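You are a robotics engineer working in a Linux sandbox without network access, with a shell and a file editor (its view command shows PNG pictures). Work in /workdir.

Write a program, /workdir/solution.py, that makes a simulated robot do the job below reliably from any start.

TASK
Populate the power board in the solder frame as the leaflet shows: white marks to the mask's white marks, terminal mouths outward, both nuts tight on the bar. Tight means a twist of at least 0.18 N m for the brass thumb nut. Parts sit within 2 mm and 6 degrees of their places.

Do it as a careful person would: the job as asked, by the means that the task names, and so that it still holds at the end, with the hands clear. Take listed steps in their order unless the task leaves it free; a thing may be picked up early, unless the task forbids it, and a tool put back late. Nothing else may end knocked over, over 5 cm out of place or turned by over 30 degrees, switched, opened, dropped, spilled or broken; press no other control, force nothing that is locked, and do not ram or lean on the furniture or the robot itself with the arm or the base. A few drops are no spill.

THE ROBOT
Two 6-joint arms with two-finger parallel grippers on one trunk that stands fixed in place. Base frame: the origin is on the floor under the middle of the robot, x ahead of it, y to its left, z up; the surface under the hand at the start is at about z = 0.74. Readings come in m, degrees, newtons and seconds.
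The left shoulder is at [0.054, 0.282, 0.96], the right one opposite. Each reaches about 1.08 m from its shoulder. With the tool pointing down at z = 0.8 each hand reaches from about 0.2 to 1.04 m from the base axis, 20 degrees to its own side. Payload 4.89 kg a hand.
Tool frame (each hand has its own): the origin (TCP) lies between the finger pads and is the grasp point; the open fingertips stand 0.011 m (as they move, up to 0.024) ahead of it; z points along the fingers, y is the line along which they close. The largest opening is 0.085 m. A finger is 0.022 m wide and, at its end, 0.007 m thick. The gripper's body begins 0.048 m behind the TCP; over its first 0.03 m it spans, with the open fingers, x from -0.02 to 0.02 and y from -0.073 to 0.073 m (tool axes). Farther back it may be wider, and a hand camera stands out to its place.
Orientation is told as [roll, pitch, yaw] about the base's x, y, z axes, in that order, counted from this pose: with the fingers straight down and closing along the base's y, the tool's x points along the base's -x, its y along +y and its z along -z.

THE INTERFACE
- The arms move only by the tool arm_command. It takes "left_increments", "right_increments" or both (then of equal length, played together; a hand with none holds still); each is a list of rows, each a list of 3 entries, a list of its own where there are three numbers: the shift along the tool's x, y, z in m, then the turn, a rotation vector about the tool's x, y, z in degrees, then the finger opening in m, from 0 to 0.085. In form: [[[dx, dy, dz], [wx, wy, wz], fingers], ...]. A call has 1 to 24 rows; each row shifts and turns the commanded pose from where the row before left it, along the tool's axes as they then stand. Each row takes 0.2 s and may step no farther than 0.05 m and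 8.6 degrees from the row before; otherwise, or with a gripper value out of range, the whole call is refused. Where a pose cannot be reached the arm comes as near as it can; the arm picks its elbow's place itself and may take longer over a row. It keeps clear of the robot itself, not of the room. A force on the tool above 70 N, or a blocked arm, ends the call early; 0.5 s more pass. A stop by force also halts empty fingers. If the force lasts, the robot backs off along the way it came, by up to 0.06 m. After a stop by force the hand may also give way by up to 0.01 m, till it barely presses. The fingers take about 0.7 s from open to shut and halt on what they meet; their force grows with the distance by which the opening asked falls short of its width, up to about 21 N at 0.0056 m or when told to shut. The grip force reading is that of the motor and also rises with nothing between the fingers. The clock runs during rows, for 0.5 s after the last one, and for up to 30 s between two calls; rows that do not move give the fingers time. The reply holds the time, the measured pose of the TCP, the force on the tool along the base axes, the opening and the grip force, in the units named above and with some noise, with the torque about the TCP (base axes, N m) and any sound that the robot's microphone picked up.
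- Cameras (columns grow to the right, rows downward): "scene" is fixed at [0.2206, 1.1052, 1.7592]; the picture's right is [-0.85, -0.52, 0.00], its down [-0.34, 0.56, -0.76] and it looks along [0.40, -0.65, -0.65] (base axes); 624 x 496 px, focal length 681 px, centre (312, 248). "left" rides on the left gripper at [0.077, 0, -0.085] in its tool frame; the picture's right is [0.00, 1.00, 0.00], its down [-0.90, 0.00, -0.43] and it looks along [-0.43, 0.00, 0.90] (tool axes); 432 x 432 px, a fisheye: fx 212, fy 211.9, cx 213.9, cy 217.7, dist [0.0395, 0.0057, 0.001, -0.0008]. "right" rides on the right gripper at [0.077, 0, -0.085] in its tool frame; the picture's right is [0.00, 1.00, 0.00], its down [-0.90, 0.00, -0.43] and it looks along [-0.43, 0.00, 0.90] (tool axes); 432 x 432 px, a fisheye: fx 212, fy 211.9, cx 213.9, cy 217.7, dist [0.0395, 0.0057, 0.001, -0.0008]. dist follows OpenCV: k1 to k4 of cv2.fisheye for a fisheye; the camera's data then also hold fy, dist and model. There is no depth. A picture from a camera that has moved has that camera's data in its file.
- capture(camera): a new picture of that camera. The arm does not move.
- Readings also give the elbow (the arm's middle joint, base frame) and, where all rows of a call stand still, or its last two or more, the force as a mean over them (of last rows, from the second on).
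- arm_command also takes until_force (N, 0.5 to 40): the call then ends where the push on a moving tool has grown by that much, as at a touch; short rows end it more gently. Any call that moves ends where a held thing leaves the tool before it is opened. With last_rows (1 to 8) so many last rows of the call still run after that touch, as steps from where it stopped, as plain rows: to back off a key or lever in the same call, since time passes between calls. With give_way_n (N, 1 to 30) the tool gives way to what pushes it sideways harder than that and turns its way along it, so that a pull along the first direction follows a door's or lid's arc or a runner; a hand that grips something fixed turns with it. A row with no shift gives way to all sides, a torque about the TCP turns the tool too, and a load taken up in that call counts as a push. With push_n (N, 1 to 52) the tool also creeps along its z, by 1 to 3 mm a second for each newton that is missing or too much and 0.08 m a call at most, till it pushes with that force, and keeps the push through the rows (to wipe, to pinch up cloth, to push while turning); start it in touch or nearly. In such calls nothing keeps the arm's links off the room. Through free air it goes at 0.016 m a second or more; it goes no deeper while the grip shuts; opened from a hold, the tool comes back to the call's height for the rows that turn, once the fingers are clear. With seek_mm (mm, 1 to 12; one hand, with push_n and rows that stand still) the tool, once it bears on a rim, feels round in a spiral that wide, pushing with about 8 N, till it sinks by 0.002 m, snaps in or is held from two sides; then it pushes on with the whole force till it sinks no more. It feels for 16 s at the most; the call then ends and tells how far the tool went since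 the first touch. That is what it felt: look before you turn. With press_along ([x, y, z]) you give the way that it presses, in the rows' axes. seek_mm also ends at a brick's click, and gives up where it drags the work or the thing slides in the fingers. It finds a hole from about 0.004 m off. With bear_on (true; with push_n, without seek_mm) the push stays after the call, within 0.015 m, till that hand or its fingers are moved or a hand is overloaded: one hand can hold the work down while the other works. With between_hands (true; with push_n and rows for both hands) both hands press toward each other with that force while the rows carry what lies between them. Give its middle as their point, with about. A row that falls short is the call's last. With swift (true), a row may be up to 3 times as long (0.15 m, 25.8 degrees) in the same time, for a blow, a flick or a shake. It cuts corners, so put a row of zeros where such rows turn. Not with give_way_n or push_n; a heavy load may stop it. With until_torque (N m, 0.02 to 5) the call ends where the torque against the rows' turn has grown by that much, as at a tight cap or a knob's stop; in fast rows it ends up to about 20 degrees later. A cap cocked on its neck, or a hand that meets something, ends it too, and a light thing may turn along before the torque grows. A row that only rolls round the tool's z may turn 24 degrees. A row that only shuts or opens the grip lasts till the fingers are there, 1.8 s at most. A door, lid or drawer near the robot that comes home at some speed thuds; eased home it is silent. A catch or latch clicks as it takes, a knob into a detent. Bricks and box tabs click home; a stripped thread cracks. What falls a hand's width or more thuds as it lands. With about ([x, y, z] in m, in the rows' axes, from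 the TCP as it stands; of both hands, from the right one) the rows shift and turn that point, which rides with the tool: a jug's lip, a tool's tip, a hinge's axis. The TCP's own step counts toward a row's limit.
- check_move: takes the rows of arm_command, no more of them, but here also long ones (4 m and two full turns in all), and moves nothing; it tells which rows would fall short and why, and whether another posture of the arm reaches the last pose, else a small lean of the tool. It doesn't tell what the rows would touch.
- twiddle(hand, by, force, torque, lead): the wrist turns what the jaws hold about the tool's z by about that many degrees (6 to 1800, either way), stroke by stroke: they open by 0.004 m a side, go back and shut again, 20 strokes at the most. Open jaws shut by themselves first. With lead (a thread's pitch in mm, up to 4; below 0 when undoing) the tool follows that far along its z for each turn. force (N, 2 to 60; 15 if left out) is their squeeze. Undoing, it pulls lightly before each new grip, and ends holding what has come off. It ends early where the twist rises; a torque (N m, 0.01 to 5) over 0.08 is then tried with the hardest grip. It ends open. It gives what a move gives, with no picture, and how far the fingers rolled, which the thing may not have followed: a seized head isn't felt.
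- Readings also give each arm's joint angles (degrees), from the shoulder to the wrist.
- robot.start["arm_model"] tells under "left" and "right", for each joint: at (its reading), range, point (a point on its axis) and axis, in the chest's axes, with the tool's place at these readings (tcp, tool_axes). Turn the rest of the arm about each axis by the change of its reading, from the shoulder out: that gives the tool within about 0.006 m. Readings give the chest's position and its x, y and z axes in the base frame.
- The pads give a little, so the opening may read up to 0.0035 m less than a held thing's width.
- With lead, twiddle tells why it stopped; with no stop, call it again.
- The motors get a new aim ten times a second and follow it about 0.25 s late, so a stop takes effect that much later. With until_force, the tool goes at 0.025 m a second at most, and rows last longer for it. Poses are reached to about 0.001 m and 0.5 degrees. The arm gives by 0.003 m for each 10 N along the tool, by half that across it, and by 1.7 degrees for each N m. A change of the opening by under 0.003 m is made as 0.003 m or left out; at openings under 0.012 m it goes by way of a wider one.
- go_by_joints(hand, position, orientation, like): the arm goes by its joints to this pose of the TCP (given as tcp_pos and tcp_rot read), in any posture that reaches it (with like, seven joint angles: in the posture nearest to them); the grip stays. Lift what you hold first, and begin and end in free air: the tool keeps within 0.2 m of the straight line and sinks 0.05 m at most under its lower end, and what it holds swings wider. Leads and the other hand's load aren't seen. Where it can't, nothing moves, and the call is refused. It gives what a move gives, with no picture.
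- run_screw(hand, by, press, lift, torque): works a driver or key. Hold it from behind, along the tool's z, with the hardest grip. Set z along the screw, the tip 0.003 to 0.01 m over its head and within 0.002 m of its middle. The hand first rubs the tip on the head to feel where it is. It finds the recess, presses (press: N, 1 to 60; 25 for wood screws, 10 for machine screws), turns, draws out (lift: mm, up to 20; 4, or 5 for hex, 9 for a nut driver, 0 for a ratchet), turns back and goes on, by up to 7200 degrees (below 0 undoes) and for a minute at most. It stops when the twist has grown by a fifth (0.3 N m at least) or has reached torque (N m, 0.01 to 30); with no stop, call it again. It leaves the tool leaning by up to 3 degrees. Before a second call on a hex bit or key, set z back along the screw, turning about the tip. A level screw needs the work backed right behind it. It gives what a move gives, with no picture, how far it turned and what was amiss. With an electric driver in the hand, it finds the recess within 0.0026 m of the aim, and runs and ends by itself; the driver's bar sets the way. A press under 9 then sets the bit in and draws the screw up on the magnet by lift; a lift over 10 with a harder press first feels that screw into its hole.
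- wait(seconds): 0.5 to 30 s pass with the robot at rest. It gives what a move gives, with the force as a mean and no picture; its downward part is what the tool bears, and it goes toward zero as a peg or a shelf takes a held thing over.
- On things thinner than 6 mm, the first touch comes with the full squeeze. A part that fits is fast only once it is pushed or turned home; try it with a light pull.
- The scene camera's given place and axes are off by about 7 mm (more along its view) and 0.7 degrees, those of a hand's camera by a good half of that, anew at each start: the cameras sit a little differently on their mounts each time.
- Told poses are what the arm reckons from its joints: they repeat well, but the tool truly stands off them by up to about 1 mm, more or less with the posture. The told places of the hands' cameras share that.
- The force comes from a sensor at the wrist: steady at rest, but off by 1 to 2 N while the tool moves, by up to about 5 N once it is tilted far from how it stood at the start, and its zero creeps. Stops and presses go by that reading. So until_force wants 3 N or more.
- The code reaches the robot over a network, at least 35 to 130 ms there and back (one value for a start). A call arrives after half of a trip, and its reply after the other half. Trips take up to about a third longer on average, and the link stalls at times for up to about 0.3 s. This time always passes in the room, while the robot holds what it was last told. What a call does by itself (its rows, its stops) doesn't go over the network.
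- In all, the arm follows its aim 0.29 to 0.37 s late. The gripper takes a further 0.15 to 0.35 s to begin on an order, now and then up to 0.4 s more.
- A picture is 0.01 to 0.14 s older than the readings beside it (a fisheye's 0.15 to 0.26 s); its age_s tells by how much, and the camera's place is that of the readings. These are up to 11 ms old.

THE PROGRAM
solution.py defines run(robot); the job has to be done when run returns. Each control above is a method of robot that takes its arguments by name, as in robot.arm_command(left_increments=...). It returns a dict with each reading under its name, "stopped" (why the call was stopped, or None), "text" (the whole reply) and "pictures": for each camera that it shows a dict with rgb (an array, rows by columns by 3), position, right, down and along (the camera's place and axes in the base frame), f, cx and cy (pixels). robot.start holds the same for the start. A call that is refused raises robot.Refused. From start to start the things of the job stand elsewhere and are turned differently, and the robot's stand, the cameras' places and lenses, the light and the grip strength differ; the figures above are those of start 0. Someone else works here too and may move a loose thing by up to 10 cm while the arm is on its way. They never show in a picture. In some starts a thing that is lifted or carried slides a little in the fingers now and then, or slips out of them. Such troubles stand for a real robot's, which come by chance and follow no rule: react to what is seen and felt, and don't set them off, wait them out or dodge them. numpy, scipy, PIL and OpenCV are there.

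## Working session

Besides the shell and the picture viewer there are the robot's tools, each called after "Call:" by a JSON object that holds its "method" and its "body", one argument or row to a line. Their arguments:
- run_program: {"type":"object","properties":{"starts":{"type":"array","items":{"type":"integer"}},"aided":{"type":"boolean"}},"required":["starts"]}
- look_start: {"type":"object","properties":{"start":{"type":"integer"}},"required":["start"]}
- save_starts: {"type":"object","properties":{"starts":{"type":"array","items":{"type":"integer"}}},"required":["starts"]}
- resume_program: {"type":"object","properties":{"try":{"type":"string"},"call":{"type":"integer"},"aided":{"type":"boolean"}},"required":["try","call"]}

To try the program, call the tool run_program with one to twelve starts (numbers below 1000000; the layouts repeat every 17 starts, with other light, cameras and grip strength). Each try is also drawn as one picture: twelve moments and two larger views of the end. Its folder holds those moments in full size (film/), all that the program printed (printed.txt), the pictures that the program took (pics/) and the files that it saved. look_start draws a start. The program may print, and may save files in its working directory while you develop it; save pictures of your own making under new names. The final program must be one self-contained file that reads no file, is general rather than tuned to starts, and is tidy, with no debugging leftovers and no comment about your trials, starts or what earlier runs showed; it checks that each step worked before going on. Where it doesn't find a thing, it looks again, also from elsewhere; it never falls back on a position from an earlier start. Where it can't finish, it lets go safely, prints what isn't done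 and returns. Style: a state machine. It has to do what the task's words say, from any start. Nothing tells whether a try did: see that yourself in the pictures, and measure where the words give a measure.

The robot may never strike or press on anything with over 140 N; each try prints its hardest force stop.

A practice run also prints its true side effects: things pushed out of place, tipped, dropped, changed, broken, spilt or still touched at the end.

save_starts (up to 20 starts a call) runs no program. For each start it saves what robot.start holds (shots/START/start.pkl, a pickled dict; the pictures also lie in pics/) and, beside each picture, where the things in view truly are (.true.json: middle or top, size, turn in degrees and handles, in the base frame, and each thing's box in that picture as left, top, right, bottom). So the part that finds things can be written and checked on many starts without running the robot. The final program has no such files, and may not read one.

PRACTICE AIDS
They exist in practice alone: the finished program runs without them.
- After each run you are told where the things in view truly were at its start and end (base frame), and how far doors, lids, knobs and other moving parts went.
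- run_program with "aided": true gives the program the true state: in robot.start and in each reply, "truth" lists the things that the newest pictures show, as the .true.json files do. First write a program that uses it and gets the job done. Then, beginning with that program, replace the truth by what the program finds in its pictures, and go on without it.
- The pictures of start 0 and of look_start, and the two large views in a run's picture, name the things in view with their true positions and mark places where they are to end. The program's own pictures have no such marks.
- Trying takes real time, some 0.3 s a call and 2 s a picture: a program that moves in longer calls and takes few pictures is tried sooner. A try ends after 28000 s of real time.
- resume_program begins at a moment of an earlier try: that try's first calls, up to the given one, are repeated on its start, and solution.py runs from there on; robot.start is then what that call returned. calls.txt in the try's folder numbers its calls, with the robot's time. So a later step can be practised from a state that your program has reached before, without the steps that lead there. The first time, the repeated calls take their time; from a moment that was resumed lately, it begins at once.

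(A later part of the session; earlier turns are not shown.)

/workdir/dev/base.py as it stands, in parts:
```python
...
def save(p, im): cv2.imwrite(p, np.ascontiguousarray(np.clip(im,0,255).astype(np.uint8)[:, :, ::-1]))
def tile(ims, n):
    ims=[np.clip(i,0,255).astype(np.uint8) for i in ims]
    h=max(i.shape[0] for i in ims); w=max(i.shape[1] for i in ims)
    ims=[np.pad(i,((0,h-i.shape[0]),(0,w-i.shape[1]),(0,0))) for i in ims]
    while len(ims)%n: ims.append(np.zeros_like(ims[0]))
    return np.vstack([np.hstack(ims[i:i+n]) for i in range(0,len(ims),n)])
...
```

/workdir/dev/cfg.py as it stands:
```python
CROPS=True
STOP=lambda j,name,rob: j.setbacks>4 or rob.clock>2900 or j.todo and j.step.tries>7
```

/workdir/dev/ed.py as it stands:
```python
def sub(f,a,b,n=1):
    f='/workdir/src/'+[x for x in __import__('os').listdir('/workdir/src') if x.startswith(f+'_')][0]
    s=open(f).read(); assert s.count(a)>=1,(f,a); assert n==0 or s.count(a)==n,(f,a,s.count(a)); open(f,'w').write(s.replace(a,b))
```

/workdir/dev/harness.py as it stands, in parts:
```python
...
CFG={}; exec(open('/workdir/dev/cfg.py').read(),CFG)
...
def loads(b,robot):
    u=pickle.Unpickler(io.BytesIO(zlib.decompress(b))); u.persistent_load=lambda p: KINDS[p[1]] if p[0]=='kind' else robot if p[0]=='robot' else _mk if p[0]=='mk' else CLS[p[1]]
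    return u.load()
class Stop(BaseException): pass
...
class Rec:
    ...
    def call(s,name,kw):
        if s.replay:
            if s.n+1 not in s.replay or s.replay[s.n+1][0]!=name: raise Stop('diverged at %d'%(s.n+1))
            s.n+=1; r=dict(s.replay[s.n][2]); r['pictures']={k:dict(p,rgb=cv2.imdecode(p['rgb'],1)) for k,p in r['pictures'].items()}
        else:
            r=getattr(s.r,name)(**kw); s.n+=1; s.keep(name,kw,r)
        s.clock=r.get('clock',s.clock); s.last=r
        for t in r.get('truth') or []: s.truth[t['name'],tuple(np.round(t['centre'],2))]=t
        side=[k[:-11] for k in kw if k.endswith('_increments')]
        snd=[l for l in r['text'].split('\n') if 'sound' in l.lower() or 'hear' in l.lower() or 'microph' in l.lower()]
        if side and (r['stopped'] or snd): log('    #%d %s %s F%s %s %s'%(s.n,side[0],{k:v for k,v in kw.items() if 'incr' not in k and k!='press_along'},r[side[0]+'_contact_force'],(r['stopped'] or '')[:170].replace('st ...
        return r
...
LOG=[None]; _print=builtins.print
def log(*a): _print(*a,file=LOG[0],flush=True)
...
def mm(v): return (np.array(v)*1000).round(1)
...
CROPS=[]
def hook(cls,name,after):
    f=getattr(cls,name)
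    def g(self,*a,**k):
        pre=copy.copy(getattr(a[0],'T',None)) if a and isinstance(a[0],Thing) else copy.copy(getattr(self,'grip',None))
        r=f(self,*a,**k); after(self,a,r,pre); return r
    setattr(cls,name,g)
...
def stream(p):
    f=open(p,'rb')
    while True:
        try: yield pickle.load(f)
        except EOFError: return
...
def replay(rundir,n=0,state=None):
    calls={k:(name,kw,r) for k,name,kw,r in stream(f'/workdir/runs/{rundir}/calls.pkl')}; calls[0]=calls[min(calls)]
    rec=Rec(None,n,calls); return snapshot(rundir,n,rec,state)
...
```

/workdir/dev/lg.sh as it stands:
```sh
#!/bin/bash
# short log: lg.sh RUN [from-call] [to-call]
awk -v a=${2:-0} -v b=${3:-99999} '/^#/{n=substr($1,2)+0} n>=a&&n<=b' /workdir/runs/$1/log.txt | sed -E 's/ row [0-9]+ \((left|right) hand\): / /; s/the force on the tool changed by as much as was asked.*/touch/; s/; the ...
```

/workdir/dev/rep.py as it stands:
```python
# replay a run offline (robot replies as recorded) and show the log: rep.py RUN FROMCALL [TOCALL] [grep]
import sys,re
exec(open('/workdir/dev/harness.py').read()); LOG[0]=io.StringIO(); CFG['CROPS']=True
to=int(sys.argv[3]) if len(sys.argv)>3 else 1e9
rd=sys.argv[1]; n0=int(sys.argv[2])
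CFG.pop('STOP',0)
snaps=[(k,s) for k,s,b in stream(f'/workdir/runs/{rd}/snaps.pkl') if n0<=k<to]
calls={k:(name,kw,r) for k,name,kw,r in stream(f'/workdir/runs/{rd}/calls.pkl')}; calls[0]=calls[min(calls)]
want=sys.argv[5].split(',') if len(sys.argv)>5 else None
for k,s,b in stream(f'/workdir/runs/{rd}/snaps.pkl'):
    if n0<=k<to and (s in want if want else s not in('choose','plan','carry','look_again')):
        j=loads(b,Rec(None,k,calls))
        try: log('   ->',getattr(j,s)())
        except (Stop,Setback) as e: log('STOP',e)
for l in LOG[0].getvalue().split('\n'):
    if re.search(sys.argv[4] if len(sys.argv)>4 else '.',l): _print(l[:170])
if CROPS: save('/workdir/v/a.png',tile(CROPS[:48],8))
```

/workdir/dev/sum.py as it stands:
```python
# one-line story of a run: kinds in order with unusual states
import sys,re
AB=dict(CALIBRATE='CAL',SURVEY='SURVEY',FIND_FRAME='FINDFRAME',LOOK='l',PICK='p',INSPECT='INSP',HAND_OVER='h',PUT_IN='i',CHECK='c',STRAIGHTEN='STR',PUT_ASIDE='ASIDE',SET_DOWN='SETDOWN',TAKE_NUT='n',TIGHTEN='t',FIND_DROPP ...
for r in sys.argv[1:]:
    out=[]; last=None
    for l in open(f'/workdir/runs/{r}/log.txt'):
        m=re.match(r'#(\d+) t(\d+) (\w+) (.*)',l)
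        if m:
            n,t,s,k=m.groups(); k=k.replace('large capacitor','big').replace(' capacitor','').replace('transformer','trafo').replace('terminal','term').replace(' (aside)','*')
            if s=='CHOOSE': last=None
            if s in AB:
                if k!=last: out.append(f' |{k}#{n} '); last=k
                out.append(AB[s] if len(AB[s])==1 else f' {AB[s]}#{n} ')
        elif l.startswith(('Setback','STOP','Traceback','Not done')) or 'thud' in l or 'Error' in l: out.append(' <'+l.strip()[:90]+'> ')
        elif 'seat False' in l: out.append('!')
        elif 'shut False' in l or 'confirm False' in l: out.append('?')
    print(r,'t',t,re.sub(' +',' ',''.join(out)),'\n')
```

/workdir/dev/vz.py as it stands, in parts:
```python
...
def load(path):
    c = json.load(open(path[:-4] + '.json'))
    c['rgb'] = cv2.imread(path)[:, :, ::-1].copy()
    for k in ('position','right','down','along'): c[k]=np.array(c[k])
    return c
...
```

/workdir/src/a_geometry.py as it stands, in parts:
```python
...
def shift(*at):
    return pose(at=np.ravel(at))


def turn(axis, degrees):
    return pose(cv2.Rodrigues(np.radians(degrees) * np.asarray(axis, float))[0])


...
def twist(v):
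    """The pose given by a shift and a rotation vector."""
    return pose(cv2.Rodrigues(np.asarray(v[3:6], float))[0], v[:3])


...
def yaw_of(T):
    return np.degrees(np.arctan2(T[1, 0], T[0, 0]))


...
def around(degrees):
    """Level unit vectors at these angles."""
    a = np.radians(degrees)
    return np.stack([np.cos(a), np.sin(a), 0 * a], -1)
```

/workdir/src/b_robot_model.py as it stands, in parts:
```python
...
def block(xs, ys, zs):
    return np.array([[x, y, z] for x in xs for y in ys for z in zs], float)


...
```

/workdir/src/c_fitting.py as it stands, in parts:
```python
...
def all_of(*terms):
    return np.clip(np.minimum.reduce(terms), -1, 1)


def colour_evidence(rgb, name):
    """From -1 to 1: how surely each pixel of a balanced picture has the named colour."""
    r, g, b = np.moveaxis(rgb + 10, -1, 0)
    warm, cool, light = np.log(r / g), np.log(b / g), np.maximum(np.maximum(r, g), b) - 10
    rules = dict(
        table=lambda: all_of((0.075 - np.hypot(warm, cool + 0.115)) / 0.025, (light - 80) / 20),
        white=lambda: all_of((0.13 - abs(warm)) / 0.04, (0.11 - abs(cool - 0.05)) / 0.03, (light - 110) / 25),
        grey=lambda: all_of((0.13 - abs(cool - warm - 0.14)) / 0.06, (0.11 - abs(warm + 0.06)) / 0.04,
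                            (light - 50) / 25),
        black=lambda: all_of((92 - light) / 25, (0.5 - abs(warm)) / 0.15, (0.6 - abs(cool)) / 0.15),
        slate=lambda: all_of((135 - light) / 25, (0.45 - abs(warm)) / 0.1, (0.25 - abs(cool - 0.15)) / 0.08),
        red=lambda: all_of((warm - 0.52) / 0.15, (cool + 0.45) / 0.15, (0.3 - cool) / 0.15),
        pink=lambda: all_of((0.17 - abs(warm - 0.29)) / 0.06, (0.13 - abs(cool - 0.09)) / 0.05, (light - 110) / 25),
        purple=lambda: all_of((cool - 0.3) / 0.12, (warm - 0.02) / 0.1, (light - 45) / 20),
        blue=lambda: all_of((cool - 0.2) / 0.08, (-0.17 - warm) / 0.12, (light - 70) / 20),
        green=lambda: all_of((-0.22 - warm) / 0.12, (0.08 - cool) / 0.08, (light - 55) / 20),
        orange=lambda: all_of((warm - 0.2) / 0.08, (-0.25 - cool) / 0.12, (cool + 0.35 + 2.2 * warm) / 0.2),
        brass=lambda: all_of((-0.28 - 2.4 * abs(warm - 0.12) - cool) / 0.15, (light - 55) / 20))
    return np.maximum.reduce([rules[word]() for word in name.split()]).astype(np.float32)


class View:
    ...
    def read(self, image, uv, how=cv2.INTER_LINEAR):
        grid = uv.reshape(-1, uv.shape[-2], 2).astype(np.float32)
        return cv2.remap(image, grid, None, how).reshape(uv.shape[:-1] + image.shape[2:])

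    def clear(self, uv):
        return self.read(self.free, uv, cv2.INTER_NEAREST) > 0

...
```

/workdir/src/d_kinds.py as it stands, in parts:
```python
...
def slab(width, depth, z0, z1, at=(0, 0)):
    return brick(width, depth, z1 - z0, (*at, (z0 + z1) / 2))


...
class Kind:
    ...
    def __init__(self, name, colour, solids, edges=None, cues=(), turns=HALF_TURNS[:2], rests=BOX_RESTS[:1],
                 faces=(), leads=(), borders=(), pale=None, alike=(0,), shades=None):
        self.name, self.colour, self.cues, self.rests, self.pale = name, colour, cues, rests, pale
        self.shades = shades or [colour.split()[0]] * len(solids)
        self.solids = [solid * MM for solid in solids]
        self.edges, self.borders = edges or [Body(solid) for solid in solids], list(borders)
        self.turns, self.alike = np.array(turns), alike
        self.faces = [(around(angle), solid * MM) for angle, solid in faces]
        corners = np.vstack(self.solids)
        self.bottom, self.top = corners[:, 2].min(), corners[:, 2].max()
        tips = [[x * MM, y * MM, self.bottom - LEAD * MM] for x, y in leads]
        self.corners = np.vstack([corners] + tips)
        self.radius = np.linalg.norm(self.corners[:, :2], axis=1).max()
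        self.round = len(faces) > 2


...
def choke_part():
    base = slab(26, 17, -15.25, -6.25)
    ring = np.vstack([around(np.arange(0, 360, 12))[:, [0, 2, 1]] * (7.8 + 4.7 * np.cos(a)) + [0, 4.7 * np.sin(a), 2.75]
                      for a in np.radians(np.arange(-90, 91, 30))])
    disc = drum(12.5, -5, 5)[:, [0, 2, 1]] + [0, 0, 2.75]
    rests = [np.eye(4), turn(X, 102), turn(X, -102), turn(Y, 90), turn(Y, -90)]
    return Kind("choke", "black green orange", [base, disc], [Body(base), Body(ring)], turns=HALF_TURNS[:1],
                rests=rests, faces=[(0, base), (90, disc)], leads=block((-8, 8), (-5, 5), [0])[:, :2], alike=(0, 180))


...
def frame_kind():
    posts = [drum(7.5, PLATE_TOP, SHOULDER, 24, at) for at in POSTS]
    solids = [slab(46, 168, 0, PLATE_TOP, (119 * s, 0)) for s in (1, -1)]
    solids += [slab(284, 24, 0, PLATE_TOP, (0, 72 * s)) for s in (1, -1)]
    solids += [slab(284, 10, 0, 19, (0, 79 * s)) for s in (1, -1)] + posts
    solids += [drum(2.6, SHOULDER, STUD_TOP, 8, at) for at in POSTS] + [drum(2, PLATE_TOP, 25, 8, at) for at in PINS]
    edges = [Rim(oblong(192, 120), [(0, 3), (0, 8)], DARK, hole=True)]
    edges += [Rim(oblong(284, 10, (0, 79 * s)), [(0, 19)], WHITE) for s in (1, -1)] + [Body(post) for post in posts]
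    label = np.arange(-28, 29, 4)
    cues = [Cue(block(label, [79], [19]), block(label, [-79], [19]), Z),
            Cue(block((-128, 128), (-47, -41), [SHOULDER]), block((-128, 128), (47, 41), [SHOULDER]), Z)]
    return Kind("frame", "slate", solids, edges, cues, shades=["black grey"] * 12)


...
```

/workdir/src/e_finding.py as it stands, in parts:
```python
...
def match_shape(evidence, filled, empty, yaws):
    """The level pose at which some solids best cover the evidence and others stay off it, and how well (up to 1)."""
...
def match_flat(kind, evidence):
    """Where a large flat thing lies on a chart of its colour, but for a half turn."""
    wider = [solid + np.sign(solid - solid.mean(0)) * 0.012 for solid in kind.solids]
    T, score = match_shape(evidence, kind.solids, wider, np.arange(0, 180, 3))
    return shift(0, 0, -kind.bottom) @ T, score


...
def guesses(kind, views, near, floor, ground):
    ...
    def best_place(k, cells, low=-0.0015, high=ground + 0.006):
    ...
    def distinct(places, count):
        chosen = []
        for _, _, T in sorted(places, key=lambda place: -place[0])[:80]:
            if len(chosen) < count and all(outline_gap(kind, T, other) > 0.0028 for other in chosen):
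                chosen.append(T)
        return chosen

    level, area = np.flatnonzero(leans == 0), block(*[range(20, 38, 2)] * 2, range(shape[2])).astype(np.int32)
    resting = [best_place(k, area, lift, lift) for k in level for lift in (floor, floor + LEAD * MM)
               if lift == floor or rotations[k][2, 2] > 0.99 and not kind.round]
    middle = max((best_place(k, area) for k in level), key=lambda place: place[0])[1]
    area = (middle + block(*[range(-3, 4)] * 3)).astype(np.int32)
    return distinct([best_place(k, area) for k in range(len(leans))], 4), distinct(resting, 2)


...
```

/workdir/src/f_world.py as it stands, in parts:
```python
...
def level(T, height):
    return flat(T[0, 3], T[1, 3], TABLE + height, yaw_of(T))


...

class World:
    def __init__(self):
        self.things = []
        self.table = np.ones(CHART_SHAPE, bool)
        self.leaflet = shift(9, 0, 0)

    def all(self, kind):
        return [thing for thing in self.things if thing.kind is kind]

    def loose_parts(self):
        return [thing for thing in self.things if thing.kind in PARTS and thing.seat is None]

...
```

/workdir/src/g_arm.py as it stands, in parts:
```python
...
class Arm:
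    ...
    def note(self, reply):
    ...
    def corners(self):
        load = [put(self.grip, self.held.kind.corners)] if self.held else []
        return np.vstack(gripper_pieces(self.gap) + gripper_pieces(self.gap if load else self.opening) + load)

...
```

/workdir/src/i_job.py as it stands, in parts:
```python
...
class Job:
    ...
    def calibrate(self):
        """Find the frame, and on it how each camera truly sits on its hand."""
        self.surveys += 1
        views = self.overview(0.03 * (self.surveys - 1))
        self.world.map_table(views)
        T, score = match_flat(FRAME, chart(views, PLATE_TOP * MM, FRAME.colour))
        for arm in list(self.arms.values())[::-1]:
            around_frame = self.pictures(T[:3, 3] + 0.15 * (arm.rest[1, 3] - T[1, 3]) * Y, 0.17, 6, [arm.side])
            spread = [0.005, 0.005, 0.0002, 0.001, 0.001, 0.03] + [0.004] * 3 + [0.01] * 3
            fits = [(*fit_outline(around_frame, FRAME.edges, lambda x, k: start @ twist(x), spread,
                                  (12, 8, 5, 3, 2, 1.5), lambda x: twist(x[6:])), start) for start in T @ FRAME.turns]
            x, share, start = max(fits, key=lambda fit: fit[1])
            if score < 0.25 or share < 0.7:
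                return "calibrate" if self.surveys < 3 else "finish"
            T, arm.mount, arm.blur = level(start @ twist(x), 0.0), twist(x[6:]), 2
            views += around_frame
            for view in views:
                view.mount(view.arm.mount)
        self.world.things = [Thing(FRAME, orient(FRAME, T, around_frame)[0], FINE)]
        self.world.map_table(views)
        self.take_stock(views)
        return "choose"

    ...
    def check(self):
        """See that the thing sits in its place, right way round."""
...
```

```bash
cd /workdir; python3 dev/sum.py 020_start{0,1,2,4,5,6}; dev/lg.sh 020_start1 110 175 | cut -c1-140 | head -60
```

```text
020_start0 t 483  |board#0 CAL#0 |board#51 lpic |mask#72 l |big*#80 lp ASIDE#95 |mask#101 lpic |choke#122 lpicl |relay#160 l |big#177 l |big#185 l |relay#193 l |relay#201 SURVEY#201 <STOP stop rule>  

020_start1 t 426  |board#0 CAL#0 |board#51 lpic |mask#71 lpic |choke#92 lpicl |relay#129 l |relay#137 l |big#145 l |relay#153 l |relay#171 SURVEY#171 <STOP stop rule>  

020_start2 t 579  |board#0 CAL#0 CAL#38 CAL#76 |board#127 lpic |mask#151 lpic |choke#172 lpicl |big#209 l |big#217 l |relay#225 l |relay#244 SURVEY#244 |relay#277 l <STOP stop rule>  

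020_start4 t 475  |board#0 CAL#0 |board#51 lpi INSP#66 ic |mask#74 lpic |choke#104 lpicl |big#145 l |relay#162 l |relay#171 l |big#181 l |big#190 SURVEY#190 <STOP stop rule>  

020_start5 t 389  |board#0 CAL#0 |board#51 lpic |mask#71 lpic |choke#93 l |big#101 l |big#109 l |relay#117 l |relay#125 l |relay#144 SURVEY#144 |choke#177 l <STOP stop rule>  

020_start6 t 188  |board#0 CAL#0 CAL#38 CAL#76 FINISH#115 <Not done: step 2, the board.> <Not done: step 3, the mask.> <Not done: step 4, the choke.> <Not done: step 4, the large capacitor.> <Not done: step 4, the large capacitor.> <Not done: step 5, the film capacitor.> <Not done: step 5, the film capacitor.> <Not done: step 5, the transformer.> <Not done: step 6, the purple capacitor.> <Not done: step 6, the purple capacitor.> <Not done: step 7, the terminal.> <Not done: step 7, the terminal.> <Not done: step 7, the relay.> <Not done: step 7, the relay.> <Not done: step 8, the bar.> <Not done: step 9, the nut.> <Not done: step 9, the nut.>  

#114 t257 CHECK choke
 fit_large mask 1 0.87 [-0. 0.6 0.8] yaw 0.07
 sits 1 None [0. 0. 0.] [0. 0. 0.] s9.00
 fit_large mask 3 0.78 [-0.4 -0.2 0.9] yaw 0.10
 sits 3 None [0. 0. 0.] [0. 0. 0.] s9.00
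#121 t269 LOOK choke
#129 t282 LOOK relay
 identify black [598. 520.] big@[604. 515. 752.] z[-0.95 0.31 0.] x[0.3 0.93 0.21] m1.55 s0.3
#137 t299 LOOK relay
 identify blue [652. 322.] transformer@[644. 328. 758.] z[-0. 0.01 1.] x[-0.78 0.63 -0.01] m1.74 s1.0
 identify brass [628. 264.] nut@[628. 264. 750.] z[-0. -0. 1.] x[1. -0.01 0.] m1.96 s1.1
 identify black [700. 346.] relay@[699. 346. 747.] z[-0.65 -0.76 -0.] x[0.76 -0.65 0.] m1.64 s0.8
#145 t316 LOOK big
 identify red [658. 192.] film@[658. 192. 746.] z[-0.81 -0.59 0.] x[-0.59 0.81 -0.] m1.87 s1.3
 identify brass [762. 178.] None
 identify black [674. 142.] big@[664. 136. 752.] z[0.92 0.4 -0.] x[-0.39 0.89 -0.24] m1.65 s0.5
#153 t333 LOOK relay
 identify black [650. 68.] relay@[648. 68. 751.] z[0. 0. -1.] x[0.97 0.24 0.] m1.16 s0.0
#171 t372 SURVEY relay
 fit_large mask 4 0.74 [0.5 0.4 1.1] yaw -0.06
 fit_large foam 4 0.68 [-0.3 -1.5 1.7] yaw -2.99
 fit_large foam 4 0.66 [-1.4 0.8 0.5] yaw 2.26
 fit_large bar 4 0.95 [1.5 1.7 0.2] yaw -0.61
 identify red [658. 192.] film@[659. 192. 746.] z[-0.81 -0.58 -0.] x[-0.58 0.81 -0.] m1.77 s1.2
 identify red [610. -176.] film@[611. -176. 746.] z[-0.94 -0.35 -0.] x[-0.35 0.94 0.] m1.99 s1.2
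 identify purple [802. -298.] purple@[803. -300. 749.] z[-1. 0.01 0.] x[0.01 1. -0.04] m1.65 s0.1
 identify purple [798. 618.] purple@[797. 622. 751.] z[-0.76 -0.65 0.07] x[0.65 -0.76 -0.03] m1.34 s0.1
 identify blue [640. 332.] transformer@[642. 329. 756.] z[0.77 -0.64 0.] x[0. -0. -1.] m1.12 s0.2
 identify brass [626. 264.] nut@[628. 265. 751.] z[0. 0. 1.] x[1. -0.01 -0.] m1.69 s0.5
 identify brass [630. -12.] nut@[631. -10. 751.] z[0.09 0.02 -1.] x[1. 0.04 0.09] m1.58 s0.0
 identify brass [762. 166.] None
 identify black [698. 348.] relay@[698. 346. 747.] z[-0.68 -0.73 0.] x[0.73 -0.68 0.] m1.41 s0.3
 identify black [670. 142.] big@[664. 136. 752.] z[0.91 0.41 -0.] x[-0.4 0.89 -0.24] m1.37 s0.5
 identify black [614. 512.] big@[605. 514. 752.] z[-0.93 0.36 0.] x[0.31 0.78 0.54] m1.31 s0.0
 identify black [648. 64.] relay@[648. 68. 751.] z[-0. 0. 1.] x[-0.97 -0.24 -0.] m1.29 s0.3
 identify grey [694. -8.] terminal@[693. -7. 747.] z[0.99 -0.1 0.11] x[0.1 1. 0.01] m1.58 s0.3
 identify grey [632. 412.] terminal@[632. 414. 748.] z[0.94 -0.34 0.] x[0.34 0.94 -0.] m1.35 s0.4
 identify grey [806. 84.] None
 identify grey [828. 798.] None
 identify grey [828. 800.] None
 identify grey [830. 798.] None
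 identify grey [830. 800.] None
 identify grey [832. 798.] None
 identify grey [832. 800.] None
 identify grey [834. 798.] None
 identify grey [834. 800.] None
 identify grey [836. 798.] None
 identify grey [836. 800.] None
```

```bash
cd /workdir && cat > dev/t14.py <<'E'
import sys
exec(open('/workdir/dev/harness.py').read()); LOG[0]=io.StringIO(); CFG.pop('STOP',0)
_r,_l=refine,likeness
def refine(kind,*a):
    r=_r(kind,*a)
    if kind is CHOKE: log('    refine %.2f'%r[1],mm(r[0][:3,3]-a[0][:3,3]))
    return r
def likeness(*a):
    r=_l(*a); log('    like',r); return r
for rd in sys.argv[1:]:
  calls={k:(name,kw,r) for k,name,kw,r in stream(f'/workdir/runs/{rd}/calls.pkl')}; calls[0]=calls[min(calls)]
  for k,s,b in stream(f'/workdir/runs/{rd}/snaps.pkl'):
    if s=='check':
        j=loads(b,Rec(None,k,calls))
        if j.thing.kind is CHOKE:
            try: log('->',j.check())
            except (Stop,Setback) as e: pass
L=LOG[0].getvalue().split('\n'); _print('\n'.join(l for i,l in enumerate(L) if 'refine' not in l or 'refine' not in L[i-1]))
save('/workdir/v/a.png',tile(CROPS[:16],8))
E
python3 dev/t14.py 020_start{0,1,2,4} | grep -v fit_large; head -12 runs/020_start6/log.txt; head -8 runs/020_start2/log.txt
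```

```text
#145 t0 CHECK choke
    refine 0.58 [ 0.  -0.  -1.5]
    like [-0.013]
    sits 1 None [0. 0. 0.] [0. 0. 0.] s9.00
    refine 0.66 [-0.3 -0.1  0.1]
    like [-0.193 -0.372  0.116]
    sits 3 None [0. 0. 0.] [0. 0. 0.] s9.00
-> look_again
#114 t0 CHECK choke
    refine 0.68 [-0.8 -0.   0.8]
    like [-0.319]
    sits 1 None [0. 0. 0.] [0. 0. 0.] s9.00
    refine 0.53 [-0.1  0.  -0.5]
    like [-0.241 -0.469 -0.473]
    sits 3 None [0. 0. 0.] [0. 0. 0.] s9.00
-> look_again
#194 t0 CHECK choke
    refine 0.76 [ 0.  -0.   0.1]
    like [-0.301]
    sits 1 None [0. 0. 0.] [0. 0. 0.] s9.00
    refine 0.49 [ 0.1 -0.3 -1. ]
    like [-0.056 -0.409 -0.319]
    sits 3 None [0. 0. 0.] [0. 0. 0.] s9.00
-> look_again
#130 t0 CHECK choke
    refine 0.57 [ 0.2 -0.  -1.3]
    like [-0.151]
    sits 1 None [0. 0. 0.] [0. 0. 0.] s9.00
    refine 0.59 [-0.3 -0.5  0.6]
    like [-0.158 -0.314 -0.003]
    sits 3 None [0. 0. 0.] [0. 0. 0.] s9.00
-> look_again

#0 t0 CALIBRATE board
    mounts (array([0., 0., 0., 0., 0., 0.]), array([-0.007, -0.119], dtype=float32)) (array([0., 0., 0., 0., 0., 0.]), array([-0.042, -0.075], dtype=float32)) leaflet [1037.  145.  740.] station None
#38 t62 CALIBRATE board
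    mounts (array([0., 0., 0., 0., 0., 0.]), array([-0.007, -0.119], dtype=float32)) (array([0., 0., 0., 0., 0., 0.]), array([-0.042, -0.075], dtype=float32)) leaflet [1037.  145.  740.] station None
#76 t124 CALIBRATE board
    mounts (array([0., 0., 0., 0., 0., 0.]), array([-0.007, -0.119], dtype=float32)) (array([0., 0., 0., 0., 0., 0.]), array([-0.042, -0.075], dtype=float32)) leaflet [1037.  145.  740.] station None
#115 t188 FINISH board
Not done: step 2, the board.
Not done: step 3, the mask.
Not done: step 4, the choke.
Not done: step 4, the large capacitor.
Not done: step 4, the large capacitor.
#0 t0 CALIBRATE board
    mounts (array([0., 0., 0., 0., 0., 0.]), array([ 0.045, -0.144], dtype=float32)) (array([0., 0., 0., 0., 0., 0.]), array([ 0.017, -0.149], dtype=float32)) leaflet [1029.  141.  740.] station None
#38 t59 CALIBRATE board
    mounts (array([0., 0., 0., 0., 0., 0.]), array([ 0.045, -0.144], dtype=float32)) (array([0., 0., 0., 0., 0., 0.]), array([ 0.017, -0.149], dtype=float32)) leaflet [1029.  141.  740.] station None
#76 t120 CALIBRATE board
    fit_large foam 4 0.58 [-1.4  0.4  1. ] yaw -2.68
    fit_large foam 4 0.54 [-2.2 -2.3  1.2] yaw 0.69
    fit_large bar 4 0.87 [ 2.1 -1.4 -0.6] yaw -0.32
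```

View /workdir/v/a.png

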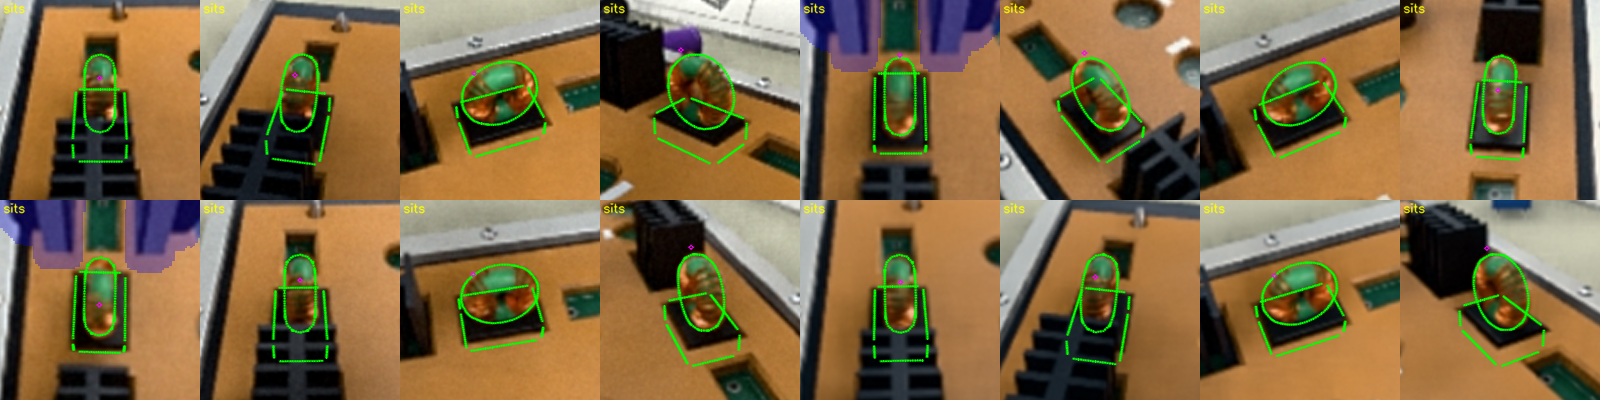

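```bash
cd /workdir && python3 - <<'E'
exec(open('/workdir/dev/ed.py').read())
sub('c','''        brass=lambda''','''        coil=lambda: all_of((np.maximum(warm, 0) - cool - 0.24) / 0.08,
                            np.maximum((0.26 - warm) / 0.08, (130 - light) / 20), (0.6 - warm + 0.4 * -cool) / 0.15),
        brass=lambda''')
sub('c','(0.6 - warm + 0.4 * -cool)','(0.6 - warm - 0.4 * cool)')
sub('d','"black green orange", [base, disc]','"black coil", [base, disc]')
sub('d','''rests=rests, faces=[(0, base), (90, disc)], leads=block((-8, 8), (-5, 5), [0])[:, :2], alike=(0, 180))''','''rests=rests, faces=[(0, base), (90, disc)], leads=block((-8, 8), (-5, 5), [0])[:, :2],
                pale="orange green", alike=(0, 180))''')
E
python3 dev/t14.py 020_start{0,1,2,4} | grep -E "like|sits|->"; for s in 0 1 2 4 5; do grep -h "choke@" runs/020_start$s/log.txt | cut -c1-130|head -2; done; python3 dev/rep.py 020_start5 93 100 'identify'; cp v/a.png v/b.png
cat > dev/t15.py <<'E'
import sys
exec(open('/workdir/dev/harness.py').read()); LOG[0]=sys.stdout; CFG.pop('STOP',0)
_f=fit_outline; ims=[]
def fit_outline(views,pieces,place,spread,*a):
    r=_f(views,pieces,place,spread,*a)
    if len(spread)==12: log('  fit',len(views),'%.2f'%r[1],mm(r[0][:3]),mm(r[0][6:9]),np.degrees(r[0][9:]).round(2))
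    return r
_m=match_flat
def match_flat(kind,ev):
    r=_m(kind,ev)
    if kind is FRAME: log('  match',mm(r[0][:3,3]),yaw_of(r[0]),r[1]); ims.append(np.dstack([(ev[::-1,::-1]+1)*127]*3))
    return r
for rd in sys.argv[1:]:
  calls={k:(name,kw,r) for k,name,kw,r in stream(f'/workdir/runs/{rd}/calls.pkl')}; calls[0]=calls[min(calls)]
  for k,s,b in stream(f'/workdir/runs/{rd}/snaps.pkl'):
    if s=='calibrate':
        j=loads(b,Rec(None,k,calls)); j.take_stock=lambda v:0
        try: log('->',j.calibrate())
        except (Stop,Setback) as e: log(e)
        break
save('/workdir/v/a.png',tile(ims,2))
E
python3 dev/t15.py 020_start{2,6,0,1} | grep -v mounts
```

```text
    like [0.197]
    sits 1 1.5mm 0.9deg [-0.6  0.5  0.5] [ 0.  -0.  -1.5] s9.00
-> choose
    like [-0.113]
    sits 1 None [0. 0. 0.] [0. 0. 0.] s9.00
    like [0.216 0.224 0.001]
    sits 3 0.5mm 4.3deg [-1.9  3.8  0.4] [-0.1  0.  -0.5] s9.00
-> choose
    like [-0.087]
    sits 1 None [0. 0. 0.] [0. 0. 0.] s9.00
    like [0.22  0.241 0.2  ]
    sits 3 1.1mm 1.6deg [1.2 0.9 0.5] [ 0.1 -0.3 -1. ] s9.00
-> choose
    like [0.115]
    sits 1 1.3mm 1.4deg [-1.3  0.3  0.3] [ 0.2 -0.  -1.3] s9.00
-> choose
    identify black [686. -14.] choke@[686. -14. 759.] z[0.01 0.03 1.  ] x[-0.12  0.99 -0.03] m1.35 s9.0
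    identify black [686. -14.] choke@[686. -14. 758.] z[-0.01 -0.05  1.  ] x[ 0.25 -0.97 -0.05] m1.11 s9.0
    identify black [ 618. -242.] choke@[ 619. -242.  760.] z[0.01 0.01 1.  ] x[ 0.63 -0.78  0.01] m1.28 s9.0
    identify black [ 620. -242.] choke@[ 619. -242.  758.] z[0.04 0.01 1.  ] x[-0.68  0.73  0.02] m1.08 s9.0
    identify black [642.  72.] choke@[640.  69. 760.] z[ 0.01 -0.05  1.  ] x[-0.65 -0.76 -0.03] m1.06 s9.0
    identify black [640.  70.] choke@[640.  70. 760.] z[-0.  0.  1.] x[0.6 0.8 0. ] m1.25 s9.0
    identify black [ 854. -178.] choke@[ 854. -176.  755.] z[ 0. -0.  1.] x[-0.19  0.98  0.  ] m1.30 s9.0
    identify black [ 858. -182.] choke@[ 855. -176.  755.] z[ 0. -0.  1.] x[-0.08  1.    0.  ] m1.04 s9.0
    identify black [1030.   -8.] choke@[1037.  -10.  756.] z[-0. -0.  1.] x[-0.75  0.66  0.  ] m1.16 s9.0
    identify black [1032.   -6.] choke@[1039.  -11.  748.] z[ 0.95 -0.22 -0.21] x[-0.22 -0.98 -0.  ] m1.00 s9.0
    identify black [928. -28.] None
    identify black [928.   6.] None
#0 t0 CALIBRATE board
  match [857. 117. 740.] 81.0 0.45442647
  fit 6 0.36 [-4.4 -5.   0.1] [-7.3  1.5 -2.2] [0.42 1.72 0.34]
  fit 6 0.40 [ 3.1  6.6 -0.3] [-1.8  1.7 -1.4] [0.48 0.19 1.09]
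-> calibrate
#0 t0 CALIBRATE board
  match [853. 181. 740.] 108.0 0.5124236
  fit 6 0.66 [-5.9 -5.4 -0.8] [-1.   1.2  3.4] [ 0.01  0.27 -0.2 ]
  fit 6 0.52 [ 6.1  5.4 -0.8] [-0.8  1.2  3.3] [ 0.    0.21 -0.19]
-> calibrate
#0 t0 CALIBRATE board
  match [893. 101. 740.] 90.0 0.59244925
  fit 6 0.70 [-1.4 -1.8 -0.1] [-1.  -0.7  5.2] [-0.31 -0.36 -0.31]
  fit 6 0.85 [1.4 1.7 0. ] [-1.1 -0.6  5.3] [-0.3  -0.34 -0.32]
  fit 6 0.92 [-0.9  0.9  0.1] [-0.9 -5.8 -0.1] [-0.1  -0.05 -1.  ]
  fit 6 0.78 [ 0.9 -0.9 -0. ] [-0.8 -5.7 -0. ] [-0.06 -0.1  -0.99]
      frame@[896. 100. 740.] z[0. 0. 1.] x[ 0. -1.  0.] m1.00 s0.0
-> choose
#0 t0 CALIBRATE board
  match [837. 165. 740.] 96.00000000000001 0.48028818
  fit 6 0.66 [ 4.2 -5.7  0.3] [ 1.7 -2.2 -2.8] [-0.18  0.06  0.1 ]
  fit 6 0.78 [-4.2  6.   0.4] [ 2.2 -2.1 -2.9] [-0.16 -0.07  0.21]
  fit 6 0.88 [-0.7  0.1 -0. ] [ 0.2  2.4 -7.3] [ 0.1   0.32 -0.05]
  fit 6 0.73 [ 0.7  0.  -0. ] [ 0.7  2.5 -7.3] [0.15 0.13 0.11]
      frame@[843. 170. 740.] z[0. 0. 1.] x[ 0.1 -1.   0. ] m1.00 s0.0
-> choose
```

View /workdir/v/a.png

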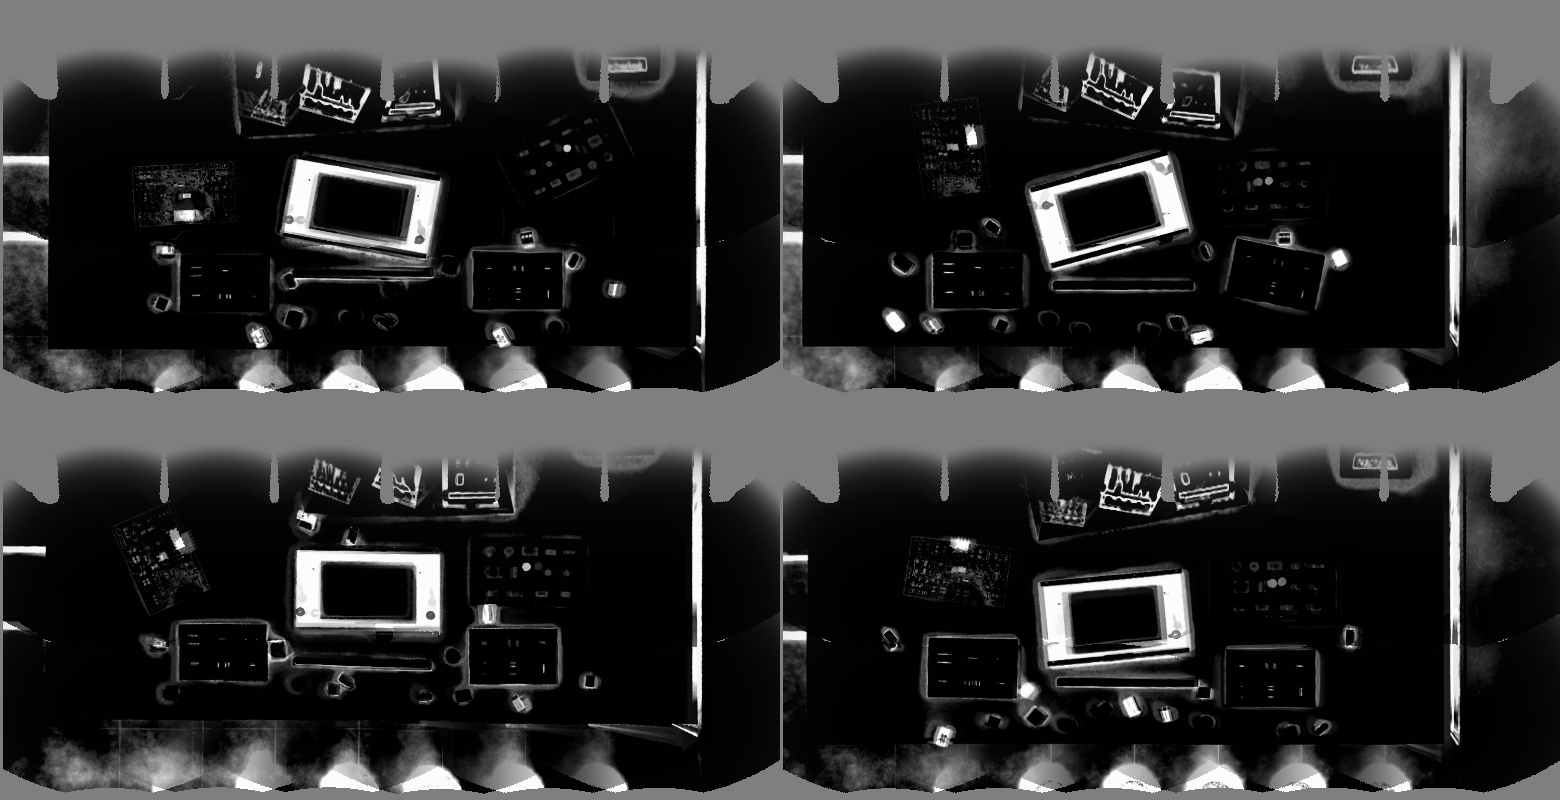

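```bash
cd /workdir && python3 - <<'E'
exec(open('/workdir/dev/ed.py').read())
sub('d','''    solids = [slab(46, 168, 0, PLATE_TOP, (119 * s, 0)) for s in (1, -1)]
    solids += [slab(284, 24, 0, PLATE_TOP, (0, 72 * s)) for s in (1, -1)]''','''    solids = [slab(46, 148, 0, PLATE_TOP, (119 * s, 0)) for s in (1, -1)]
    solids += [slab(284, 14, 0, PLATE_TOP, (0, 67 * s)) for s in (1, -1)]''')
sub('e','''    """Where a large flat thing lies on a chart of its colour, but for a half turn."""
    wider = [solid + np.sign(solid - solid.mean(0)) * 0.012 for solid in kind.solids]
    T, score = match_shape(evidence, kind.solids, wider, np.arange(0, 180, 3))''','''    """Where a large flat thing (its first solids) lies on a chart of its colour, but for a half turn."""
    wider = [solid + np.sign(solid - solid.mean(0)) * 0.012 for solid in kind.solids[:4]]
    T, score = match_shape(evidence, kind.solids[:4], wider, np.arange(0, 180, 3))''')
sub('e','''    resting = [best_place(k, area, lift, lift) for k in level for lift in (floor, floor + LEAD * MM)
               if lift == floor or rotations[k][2, 2] > 0.99 and not kind.round]
''','''    upright = [k for k in level if rotations[k][2, 2] > 0.99 and len(kind.leads)]
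    resting = distinct([best_place(k, area, floor, floor) for k in level if kind.cues or k not in upright], 2)
    resting += distinct([best_place(k, area, *[floor + LEAD * MM] * 2) for k in upright if not kind.round], 1)
''')
sub('e','4), distinct(resting, 2)','4), resting')
sub('d','self.turns, self.alike = np.array(turns), alike','self.turns, self.alike, self.leads = np.array(turns), alike, leads')
E
python3 dev/t15.py 020_start{2,6,4,5} | grep -v -E "mounts|frame@"; python3 - <<'E'
import json,glob
for f in sorted(glob.glob('/workdir/shots/1/pics/*.true.json'))[:1]: print(f, str(json.load(open(f)))[:600])
E
head -30 dev/t7.py
```

```text
#0 t0 CALIBRATE board
  match [865. 113. 740.] 81.0 0.60823244
diverged at 28
#0 t0 CALIBRATE board
  match [857. 181. 740.] 105.00000000000001 0.6513008
diverged at 28
#0 t0 CALIBRATE board
  match [893. 145. 740.] 90.0 0.73488235
diverged at 28
#0 t0 CALIBRATE board
  match [905.  57. 740.] 84.0 0.68113786
diverged at 28
/workdir/shots/1/pics/000_left.true.json {'time_s': 0.0, 'things': [{'name': 'solder frame', 'centre': [0.842, 0.17, 0.769], 'size': [0.284, 0.168, 0.059], 'yaw': -85.0, 'tilt': 0, 'foot_top_z': [0.74, 0.799], 'box': [53, 232, 163, 298]}, {'name': 'blue transformer', 'centre': [0.644, 0.328, 0.756], 'size': [0.033, 0.028, 0.032], 'yaw': 141.0, 'tilt': 0, 'foot_top_z': [0.74, 0.771], 'box': [138, 184, 160, 207]}, {'name': 'large black capacitor', 'centre': [0.606, 0.514, 0.753], 'size': [0.025, 0.025, 0.04], 'yaw': 71.0, 'tilt': 90, 'foot_top_z': [0.736, 0.769], 'box': [231, 164, 250, 186]}, {'name': 'large black capacitor', 'centre':
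exec(open('/workdir/dev/base.py').read())
def world_of(S):
    TR={}
    for f in glob.glob(f'shots/{S}/pics/*.true.json'):
        for t in json.load(open(f))['things']: TR[(t['name'],tuple(t['centre']))]=t
    W=World(); W.table[:]=0; W.table[int((.6-.48)/.002):int((1.25-.48)/.002),int((.72-.47)/.002):int((.72+.72)/.002)]=1; W.leaflet=flat(1.05,.08,TABLE,-90)
    for t in TR.values():
        k=[k for k in (FRAME,BOARD,MASK,BAR) if t['name'].endswith(k.name)]
        if k: W.things.append(Thing(k[0],flat(*t['centre'][:2],TABLE-k[0].bottom,t['yaw']),FINE))
        else: W.things.append(Thing(BIG,flat(*t['centre'][:2],TABLE+.01,t['yaw']),FINE))
    for y in (.4,-.18): W.things.append(Thing(FOAM,flat(.73,y,TABLE,90)))
    return W
def desc(p,T):
    if not p: return None
    t=T@p[2].tools[0]; return '%.2f %s tilt %.0f w %.0f'%(p[0],p[1],np.degrees(np.arccos(-t[2,2])),p[2].widths[0]*1000)
if __name__=='__main__':
  for k in list(PARTS)+[BOARD,MASK,BAR]:
    t0=time.time(); g=grips_of(k); print(k.name,len(g.tools),set(g.widths),'t %.1f'%(time.time()-t0))
  print(len(gripper_points(.02,.005)))
  for S in [0,1,2]+list(range(4,17)):
    W=world_of(S); F=W.all(FRAME)[0].T; st=choose_station(W); out=[S,st[:2]]; t0=time.time()
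    for k,goals in ((BOARD,[F@shift(0,0,LEDGE*MM)]),(MASK,[F@shift(0,0,PLATE_TOP*MM)]),(BAR,[F@flat(0,-.044,SHOULDER*MM,a) for a in (0,180)])):
        th=W.all(k)[0]; p=plan_carry(W,th,goals); out.append(desc(p,th.T))
        if not p or p[0]<.7:
            s=plan_shift(W,th,goals,None)
            if s: was=th.T; d=desc(s[1],was); th.T=s[0]; out.append(('SHIFT',((s[0]-was)[:2,3]*1000).round(),round(wrap(yaw_of(s[0])-yaw_of(was))),d,desc(plan_carry(W,th,goals),th.T)))
            else: out.append('NO SHIFT')
        th.T=goals[0]; th.doubt=SEATED
    print(*out,'t %.1f'%(time.time()-t0),sep=' | ')
```

```bash
cd /workdir && python3 - <<'E'
exec(open('/workdir/dev/ed.py').read())
sub('i','''            spread = [0.005, 0.005, 0.0002, 0.001, 0.001, 0.03] + [0.004] * 3 + [0.01] * 3
            fits = [(*fit_outline(around_frame, FRAME.edges, lambda x, k: start @ twist(x), spread,
                                  (12, 8, 5, 3, 2, 1.5), lambda x: twist(x[6:])), start) for start in T @ FRAME.turns]
            x, share, start = max(fits, key=lambda fit: fit[1])
            if score < 0.25 or share < 0.7:
                return "calibrate" if self.surveys < 3 else "finish"
            T, arm.mount, arm.blur = level(start @ twist(x), 0.0), twist(x[6:]), 2
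''','''            share, T, mount = fit_mount(T, around_frame)
            if score < 0.25 or share < 0.58:
                return "calibrate" if self.surveys < 3 else "finish"
            arm.mount, arm.blur = mount, 2
''')
sub('f','''class World:''','''def fit_mount(T, views):
    """From one camera's views of the frame near T: the share of edges that agree, its pose, the camera's correction."""
    def fit(start):
        x, share = fit_outline(views, FRAME.edges, lambda x, k: start @ twist(x),
                               [0.005, 0.005, 0.0002, 0.001, 0.001, 0.03] + [0.004] * 3 + [0.01] * 3,
                               (12, 8, 5, 3, 2, 1.5), lambda x: twist(x[6:]))
        return share, level(start @ twist(x), 0.0), twist(x[6:])

    fits = [fit(start) for start in T @ FRAME.turns]
    for way in range(0, 360, 60):
        if max(share for share, _, _ in fits) < 0.72:
            fits += [fit(shift(0.008 * around(float(way))) @ start) for start in T @ FRAME.turns]
    return max(fits, key=lambda item: item[0])


class World:''')
E
cat > dev/vis.py <<'E'
# loose replay of vision states: vis.py 'states' 'kinds regex' RUN...   (motion is taken from the record)
import sys,re
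exec(open('/workdir/dev/harness.py').read()); LOG[0]=io.StringIO(); CFG.pop('STOP',0); CFG['CROPS']=True
NAMES={'transformer':TRANSFORMER,'large':BIG,'choke':CHOKE,'film':FILM,'purple':PURPLE,'relay':RELAY,'terminal':TERMINAL,'nut':NUT}
def truth(S):
    TR={}
    for f in glob.glob(f'/workdir/shots/{S%17}/pics/*.true.json'):
        for t in json.load(open(f))['things']:
            for n,k in NAMES.items():
                if n in t['name']: TR[tuple(t['centre'])]=(k,np.array(t['centre']),t['tilt'])
    return list(TR.values())
_look=Arm.look
def look(a):
    rob=a.robot; arms={a.side:a,a.partner.side:a.partner}
    while True:
        if rob.n+1 not in rob.replay or rob.n+1>END[0]: raise Stop('end')
        name,kw,r=rob.replay[rob.n+1]
        if name=='capture': return _look(arms[kw['camera']])
        rob.n+=1
        for s in arms:
            if s+'_increments' in kw: arms[s].note(r); arms[s].aim=arms[s].T
END=[0]
def loose():
    Arm.look=look; Arm.travel=lambda *a,**k:None; Arm.park=lambda a:None
    global choose_gazes
    def pictures(j,target,distance,count,sides=SIDES,facing=None):
        vs=[j.arms['left'].look() for _ in range(count)]; return vs
    Job.pictures=pictures
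def snaps(rd):
    calls={k:(name,kw,r) for k,name,kw,r in stream(f'/workdir/runs/{rd}/calls.pkl')}; calls[0]=calls[min(calls)]
    S=list(stream(f'/workdir/runs/{rd}/snaps.pkl'))
    for i,(k,s,b) in enumerate(S):
        END[0]=S[i+1][0] if i+1<len(S) else 1e9
        yield k,s,(lambda: loads(b,Rec(None,k,calls)))
def middle(t): return put(t.T,[0,0,(t.kind.corners[:,2].min()+t.kind.top)/2])
if __name__=='__main__':
  loose(); RES=[]
  hook(World,'identify',lambda w,a,r,pre: RES.append((a,r)))
  for rd in sys.argv[3:]:
    TR=truth(int(rd.split('start')[1]))
    for k,s,get in snaps(rd):
        if s not in sys.argv[1].split(','): continue
        j=get(); RES.clear(); n0=len(CROPS)
        if s=='look' and not re.search(sys.argv[2],j.thing.kind.name): continue
        try: nxt=getattr(j,s)()
        except (Stop,Setback) as e: nxt=str(e)
        out=[]
        for a,r in RES:
            near=min(TR,key=lambda t:np.linalg.norm((t[1]-a[1])[:2])); d=np.linalg.norm((near[1]-a[1])[:2])
            if r is None:
                if d<.02: out.append(f'MISS-{near[0].name[:5]}')
                continue
            e=(middle(r)-near[1])*1000
            bad=near[0] is not r.kind or np.linalg.norm(e)>3
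            if s=='look' or bad: out.append('%s%s m%.2f s%.1f%s'%(r.kind.name[:5],'' if a[3]==FINE else '~',r.merit,min(r.sureness,2),(' new' if d>.03 else ' WRONG-'+near[0].name[:5] if near[0] is not r.kind else ' ERR%s'%e.round()) if bad else ''))
        if s!='look': out.append('missing '+','.join(t[0].name[:5] for t in TR if all(np.linalg.norm((t[1]-x.at)[:2])>.015 for x in j.world.things if x.kind in PARTS))+' n=%d'%len(j.world.loose_parts()))
        _print(rd[2:].replace('start',''),k,s,'->',nxt,'|',' | '.join(out))
  if CROPS: save('/workdir/v/a.png',tile(CROPS[:48],8))
E
time python3 dev/vis.py calibrate,look 'chok|rel|larg' 020_start{0,1,2,4,5,6}
```

```text
0_0 0 calibrate -> choose | purpl~ m1.27 s0.0 ERR[7. 0. 0.] | nut~ m1.90 s0.7 new | nut~ m1.30 s0.0 new | missing  n=14
0_0 80 look -> plan | large m1.47 s1.0
0_0 122 look -> plan | choke m1.66 s2.0
0_0 152 look -> plan | 
0_0 160 look -> choose | relay m1.58 s0.9
0_0 177 look -> choose | large m1.36 s0.7
0_0 185 look -> choose | large m1.65 s1.1 new
0_0 193 look -> choose | relay m1.70 s0.8
0_0 233 look -> end | 
0_1 0 calibrate -> choose | trans~ m1.17 s0.0 ERR[-1.  4. -0.] | nut~ m1.76 s0.3 new | choke~ m1.04 s2.0 new | relay~ m1.10 s0.2 WRONG-large | MISS-large | missing  n=14
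0_1 92 look -> plan | choke m1.42 s2.0
0_1 121 look -> plan | 
0_1 129 look -> choose | large m1.55 s0.3
0_1 137 look -> choose | trans m1.64 s1.0 | nut~ m1.96 s1.1 new | relay m1.64 s0.8
0_1 145 look -> choose | film  m1.87 s1.3 | large m1.65 s0.5
0_1 153 look -> choose | relay m1.82 s0.9
0_1 203 look -> end | 
0_2 0 calibrate -> end | missing trans,large,large,choke,film ,film ,purpl,purpl,relay,relay,termi,termi n=0
0_2 38 calibrate -> end | missing trans,large,large,choke,film ,film ,purpl,purpl,relay,relay,termi,termi n=0
0_2 76 calibrate -> choose | purpl~ m1.37 s0.0 ERR[-3.  3. -0.] | trans~ m1.18 s0.3 ERR[-6.  0.  1.] | nut~ m1.25 s0.3 new | nut~ m1.28 s0.2 new | relay~ m1.09 s0.6 ERR[-3.  3.  1.] | missing  n=14
0_2 172 look -> plan | choke m1.47 s2.0
0_2 201 look -> plan | 
0_2 209 look -> choose | large m1.44 s0.8
0_2 217 look -> choose | large m1.38 s0.8
0_2 225 look -> choose | relay m1.65 s1.0
0_2 277 look -> choose | relay m1.54 s0.9
0_2 285 look -> end | 
0_4 0 calibrate -> choose | trans~ m1.33 s0.4 ERR[1. 1. 3.] | nut~ m1.85 s0.3 new | nut~ m1.94 s0.4 new | missing  n=14
0_4 104 look -> plan | choke m1.46 s2.0
0_4 137 look -> plan | 
0_4 145 look -> choose | large m1.31 s1.2
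0_4 162 look -> choose | relay m1.62 s0.8
0_4 171 look -> choose | relay m1.33 s0.8
0_4 181 look -> choose | large m1.63 s1.0
0_4 222 look -> end | 
0_5 0 calibrate -> choose | nut~ m1.93 s0.6 new | nut~ m1.94 s0.4 new | relay~ m0.94 s0.0 new | relay~ m1.10 s0.1 new | missing  n=16
0_5 93 look -> choose | 
0_5 101 look -> choose | large m1.40 s0.6
0_5 109 look -> choose | purpl m1.59 s0.7 | large m1.45 s0.7
0_5 117 look -> choose | relay m1.60 s0.9
0_5 125 look -> choose | relay m1.82 s0.8
0_5 177 look -> choose | 
0_5 186 look -> end | 
0_6 0 calibrate -> end | missing trans,large,large,choke,film ,film ,purpl,purpl,relay,relay,termi,termi n=0
0_6 38 calibrate -> end | missing trans,large,large,choke,film ,film ,purpl,purpl,relay,relay,termi,termi n=0
0_6 76 calibrate -> end | missing trans,large,large,choke,film ,film ,purpl,purpl,relay,relay,termi,termi n=0
real	7m29.794s
user	7m30.863s
sys	0m3.461s
```

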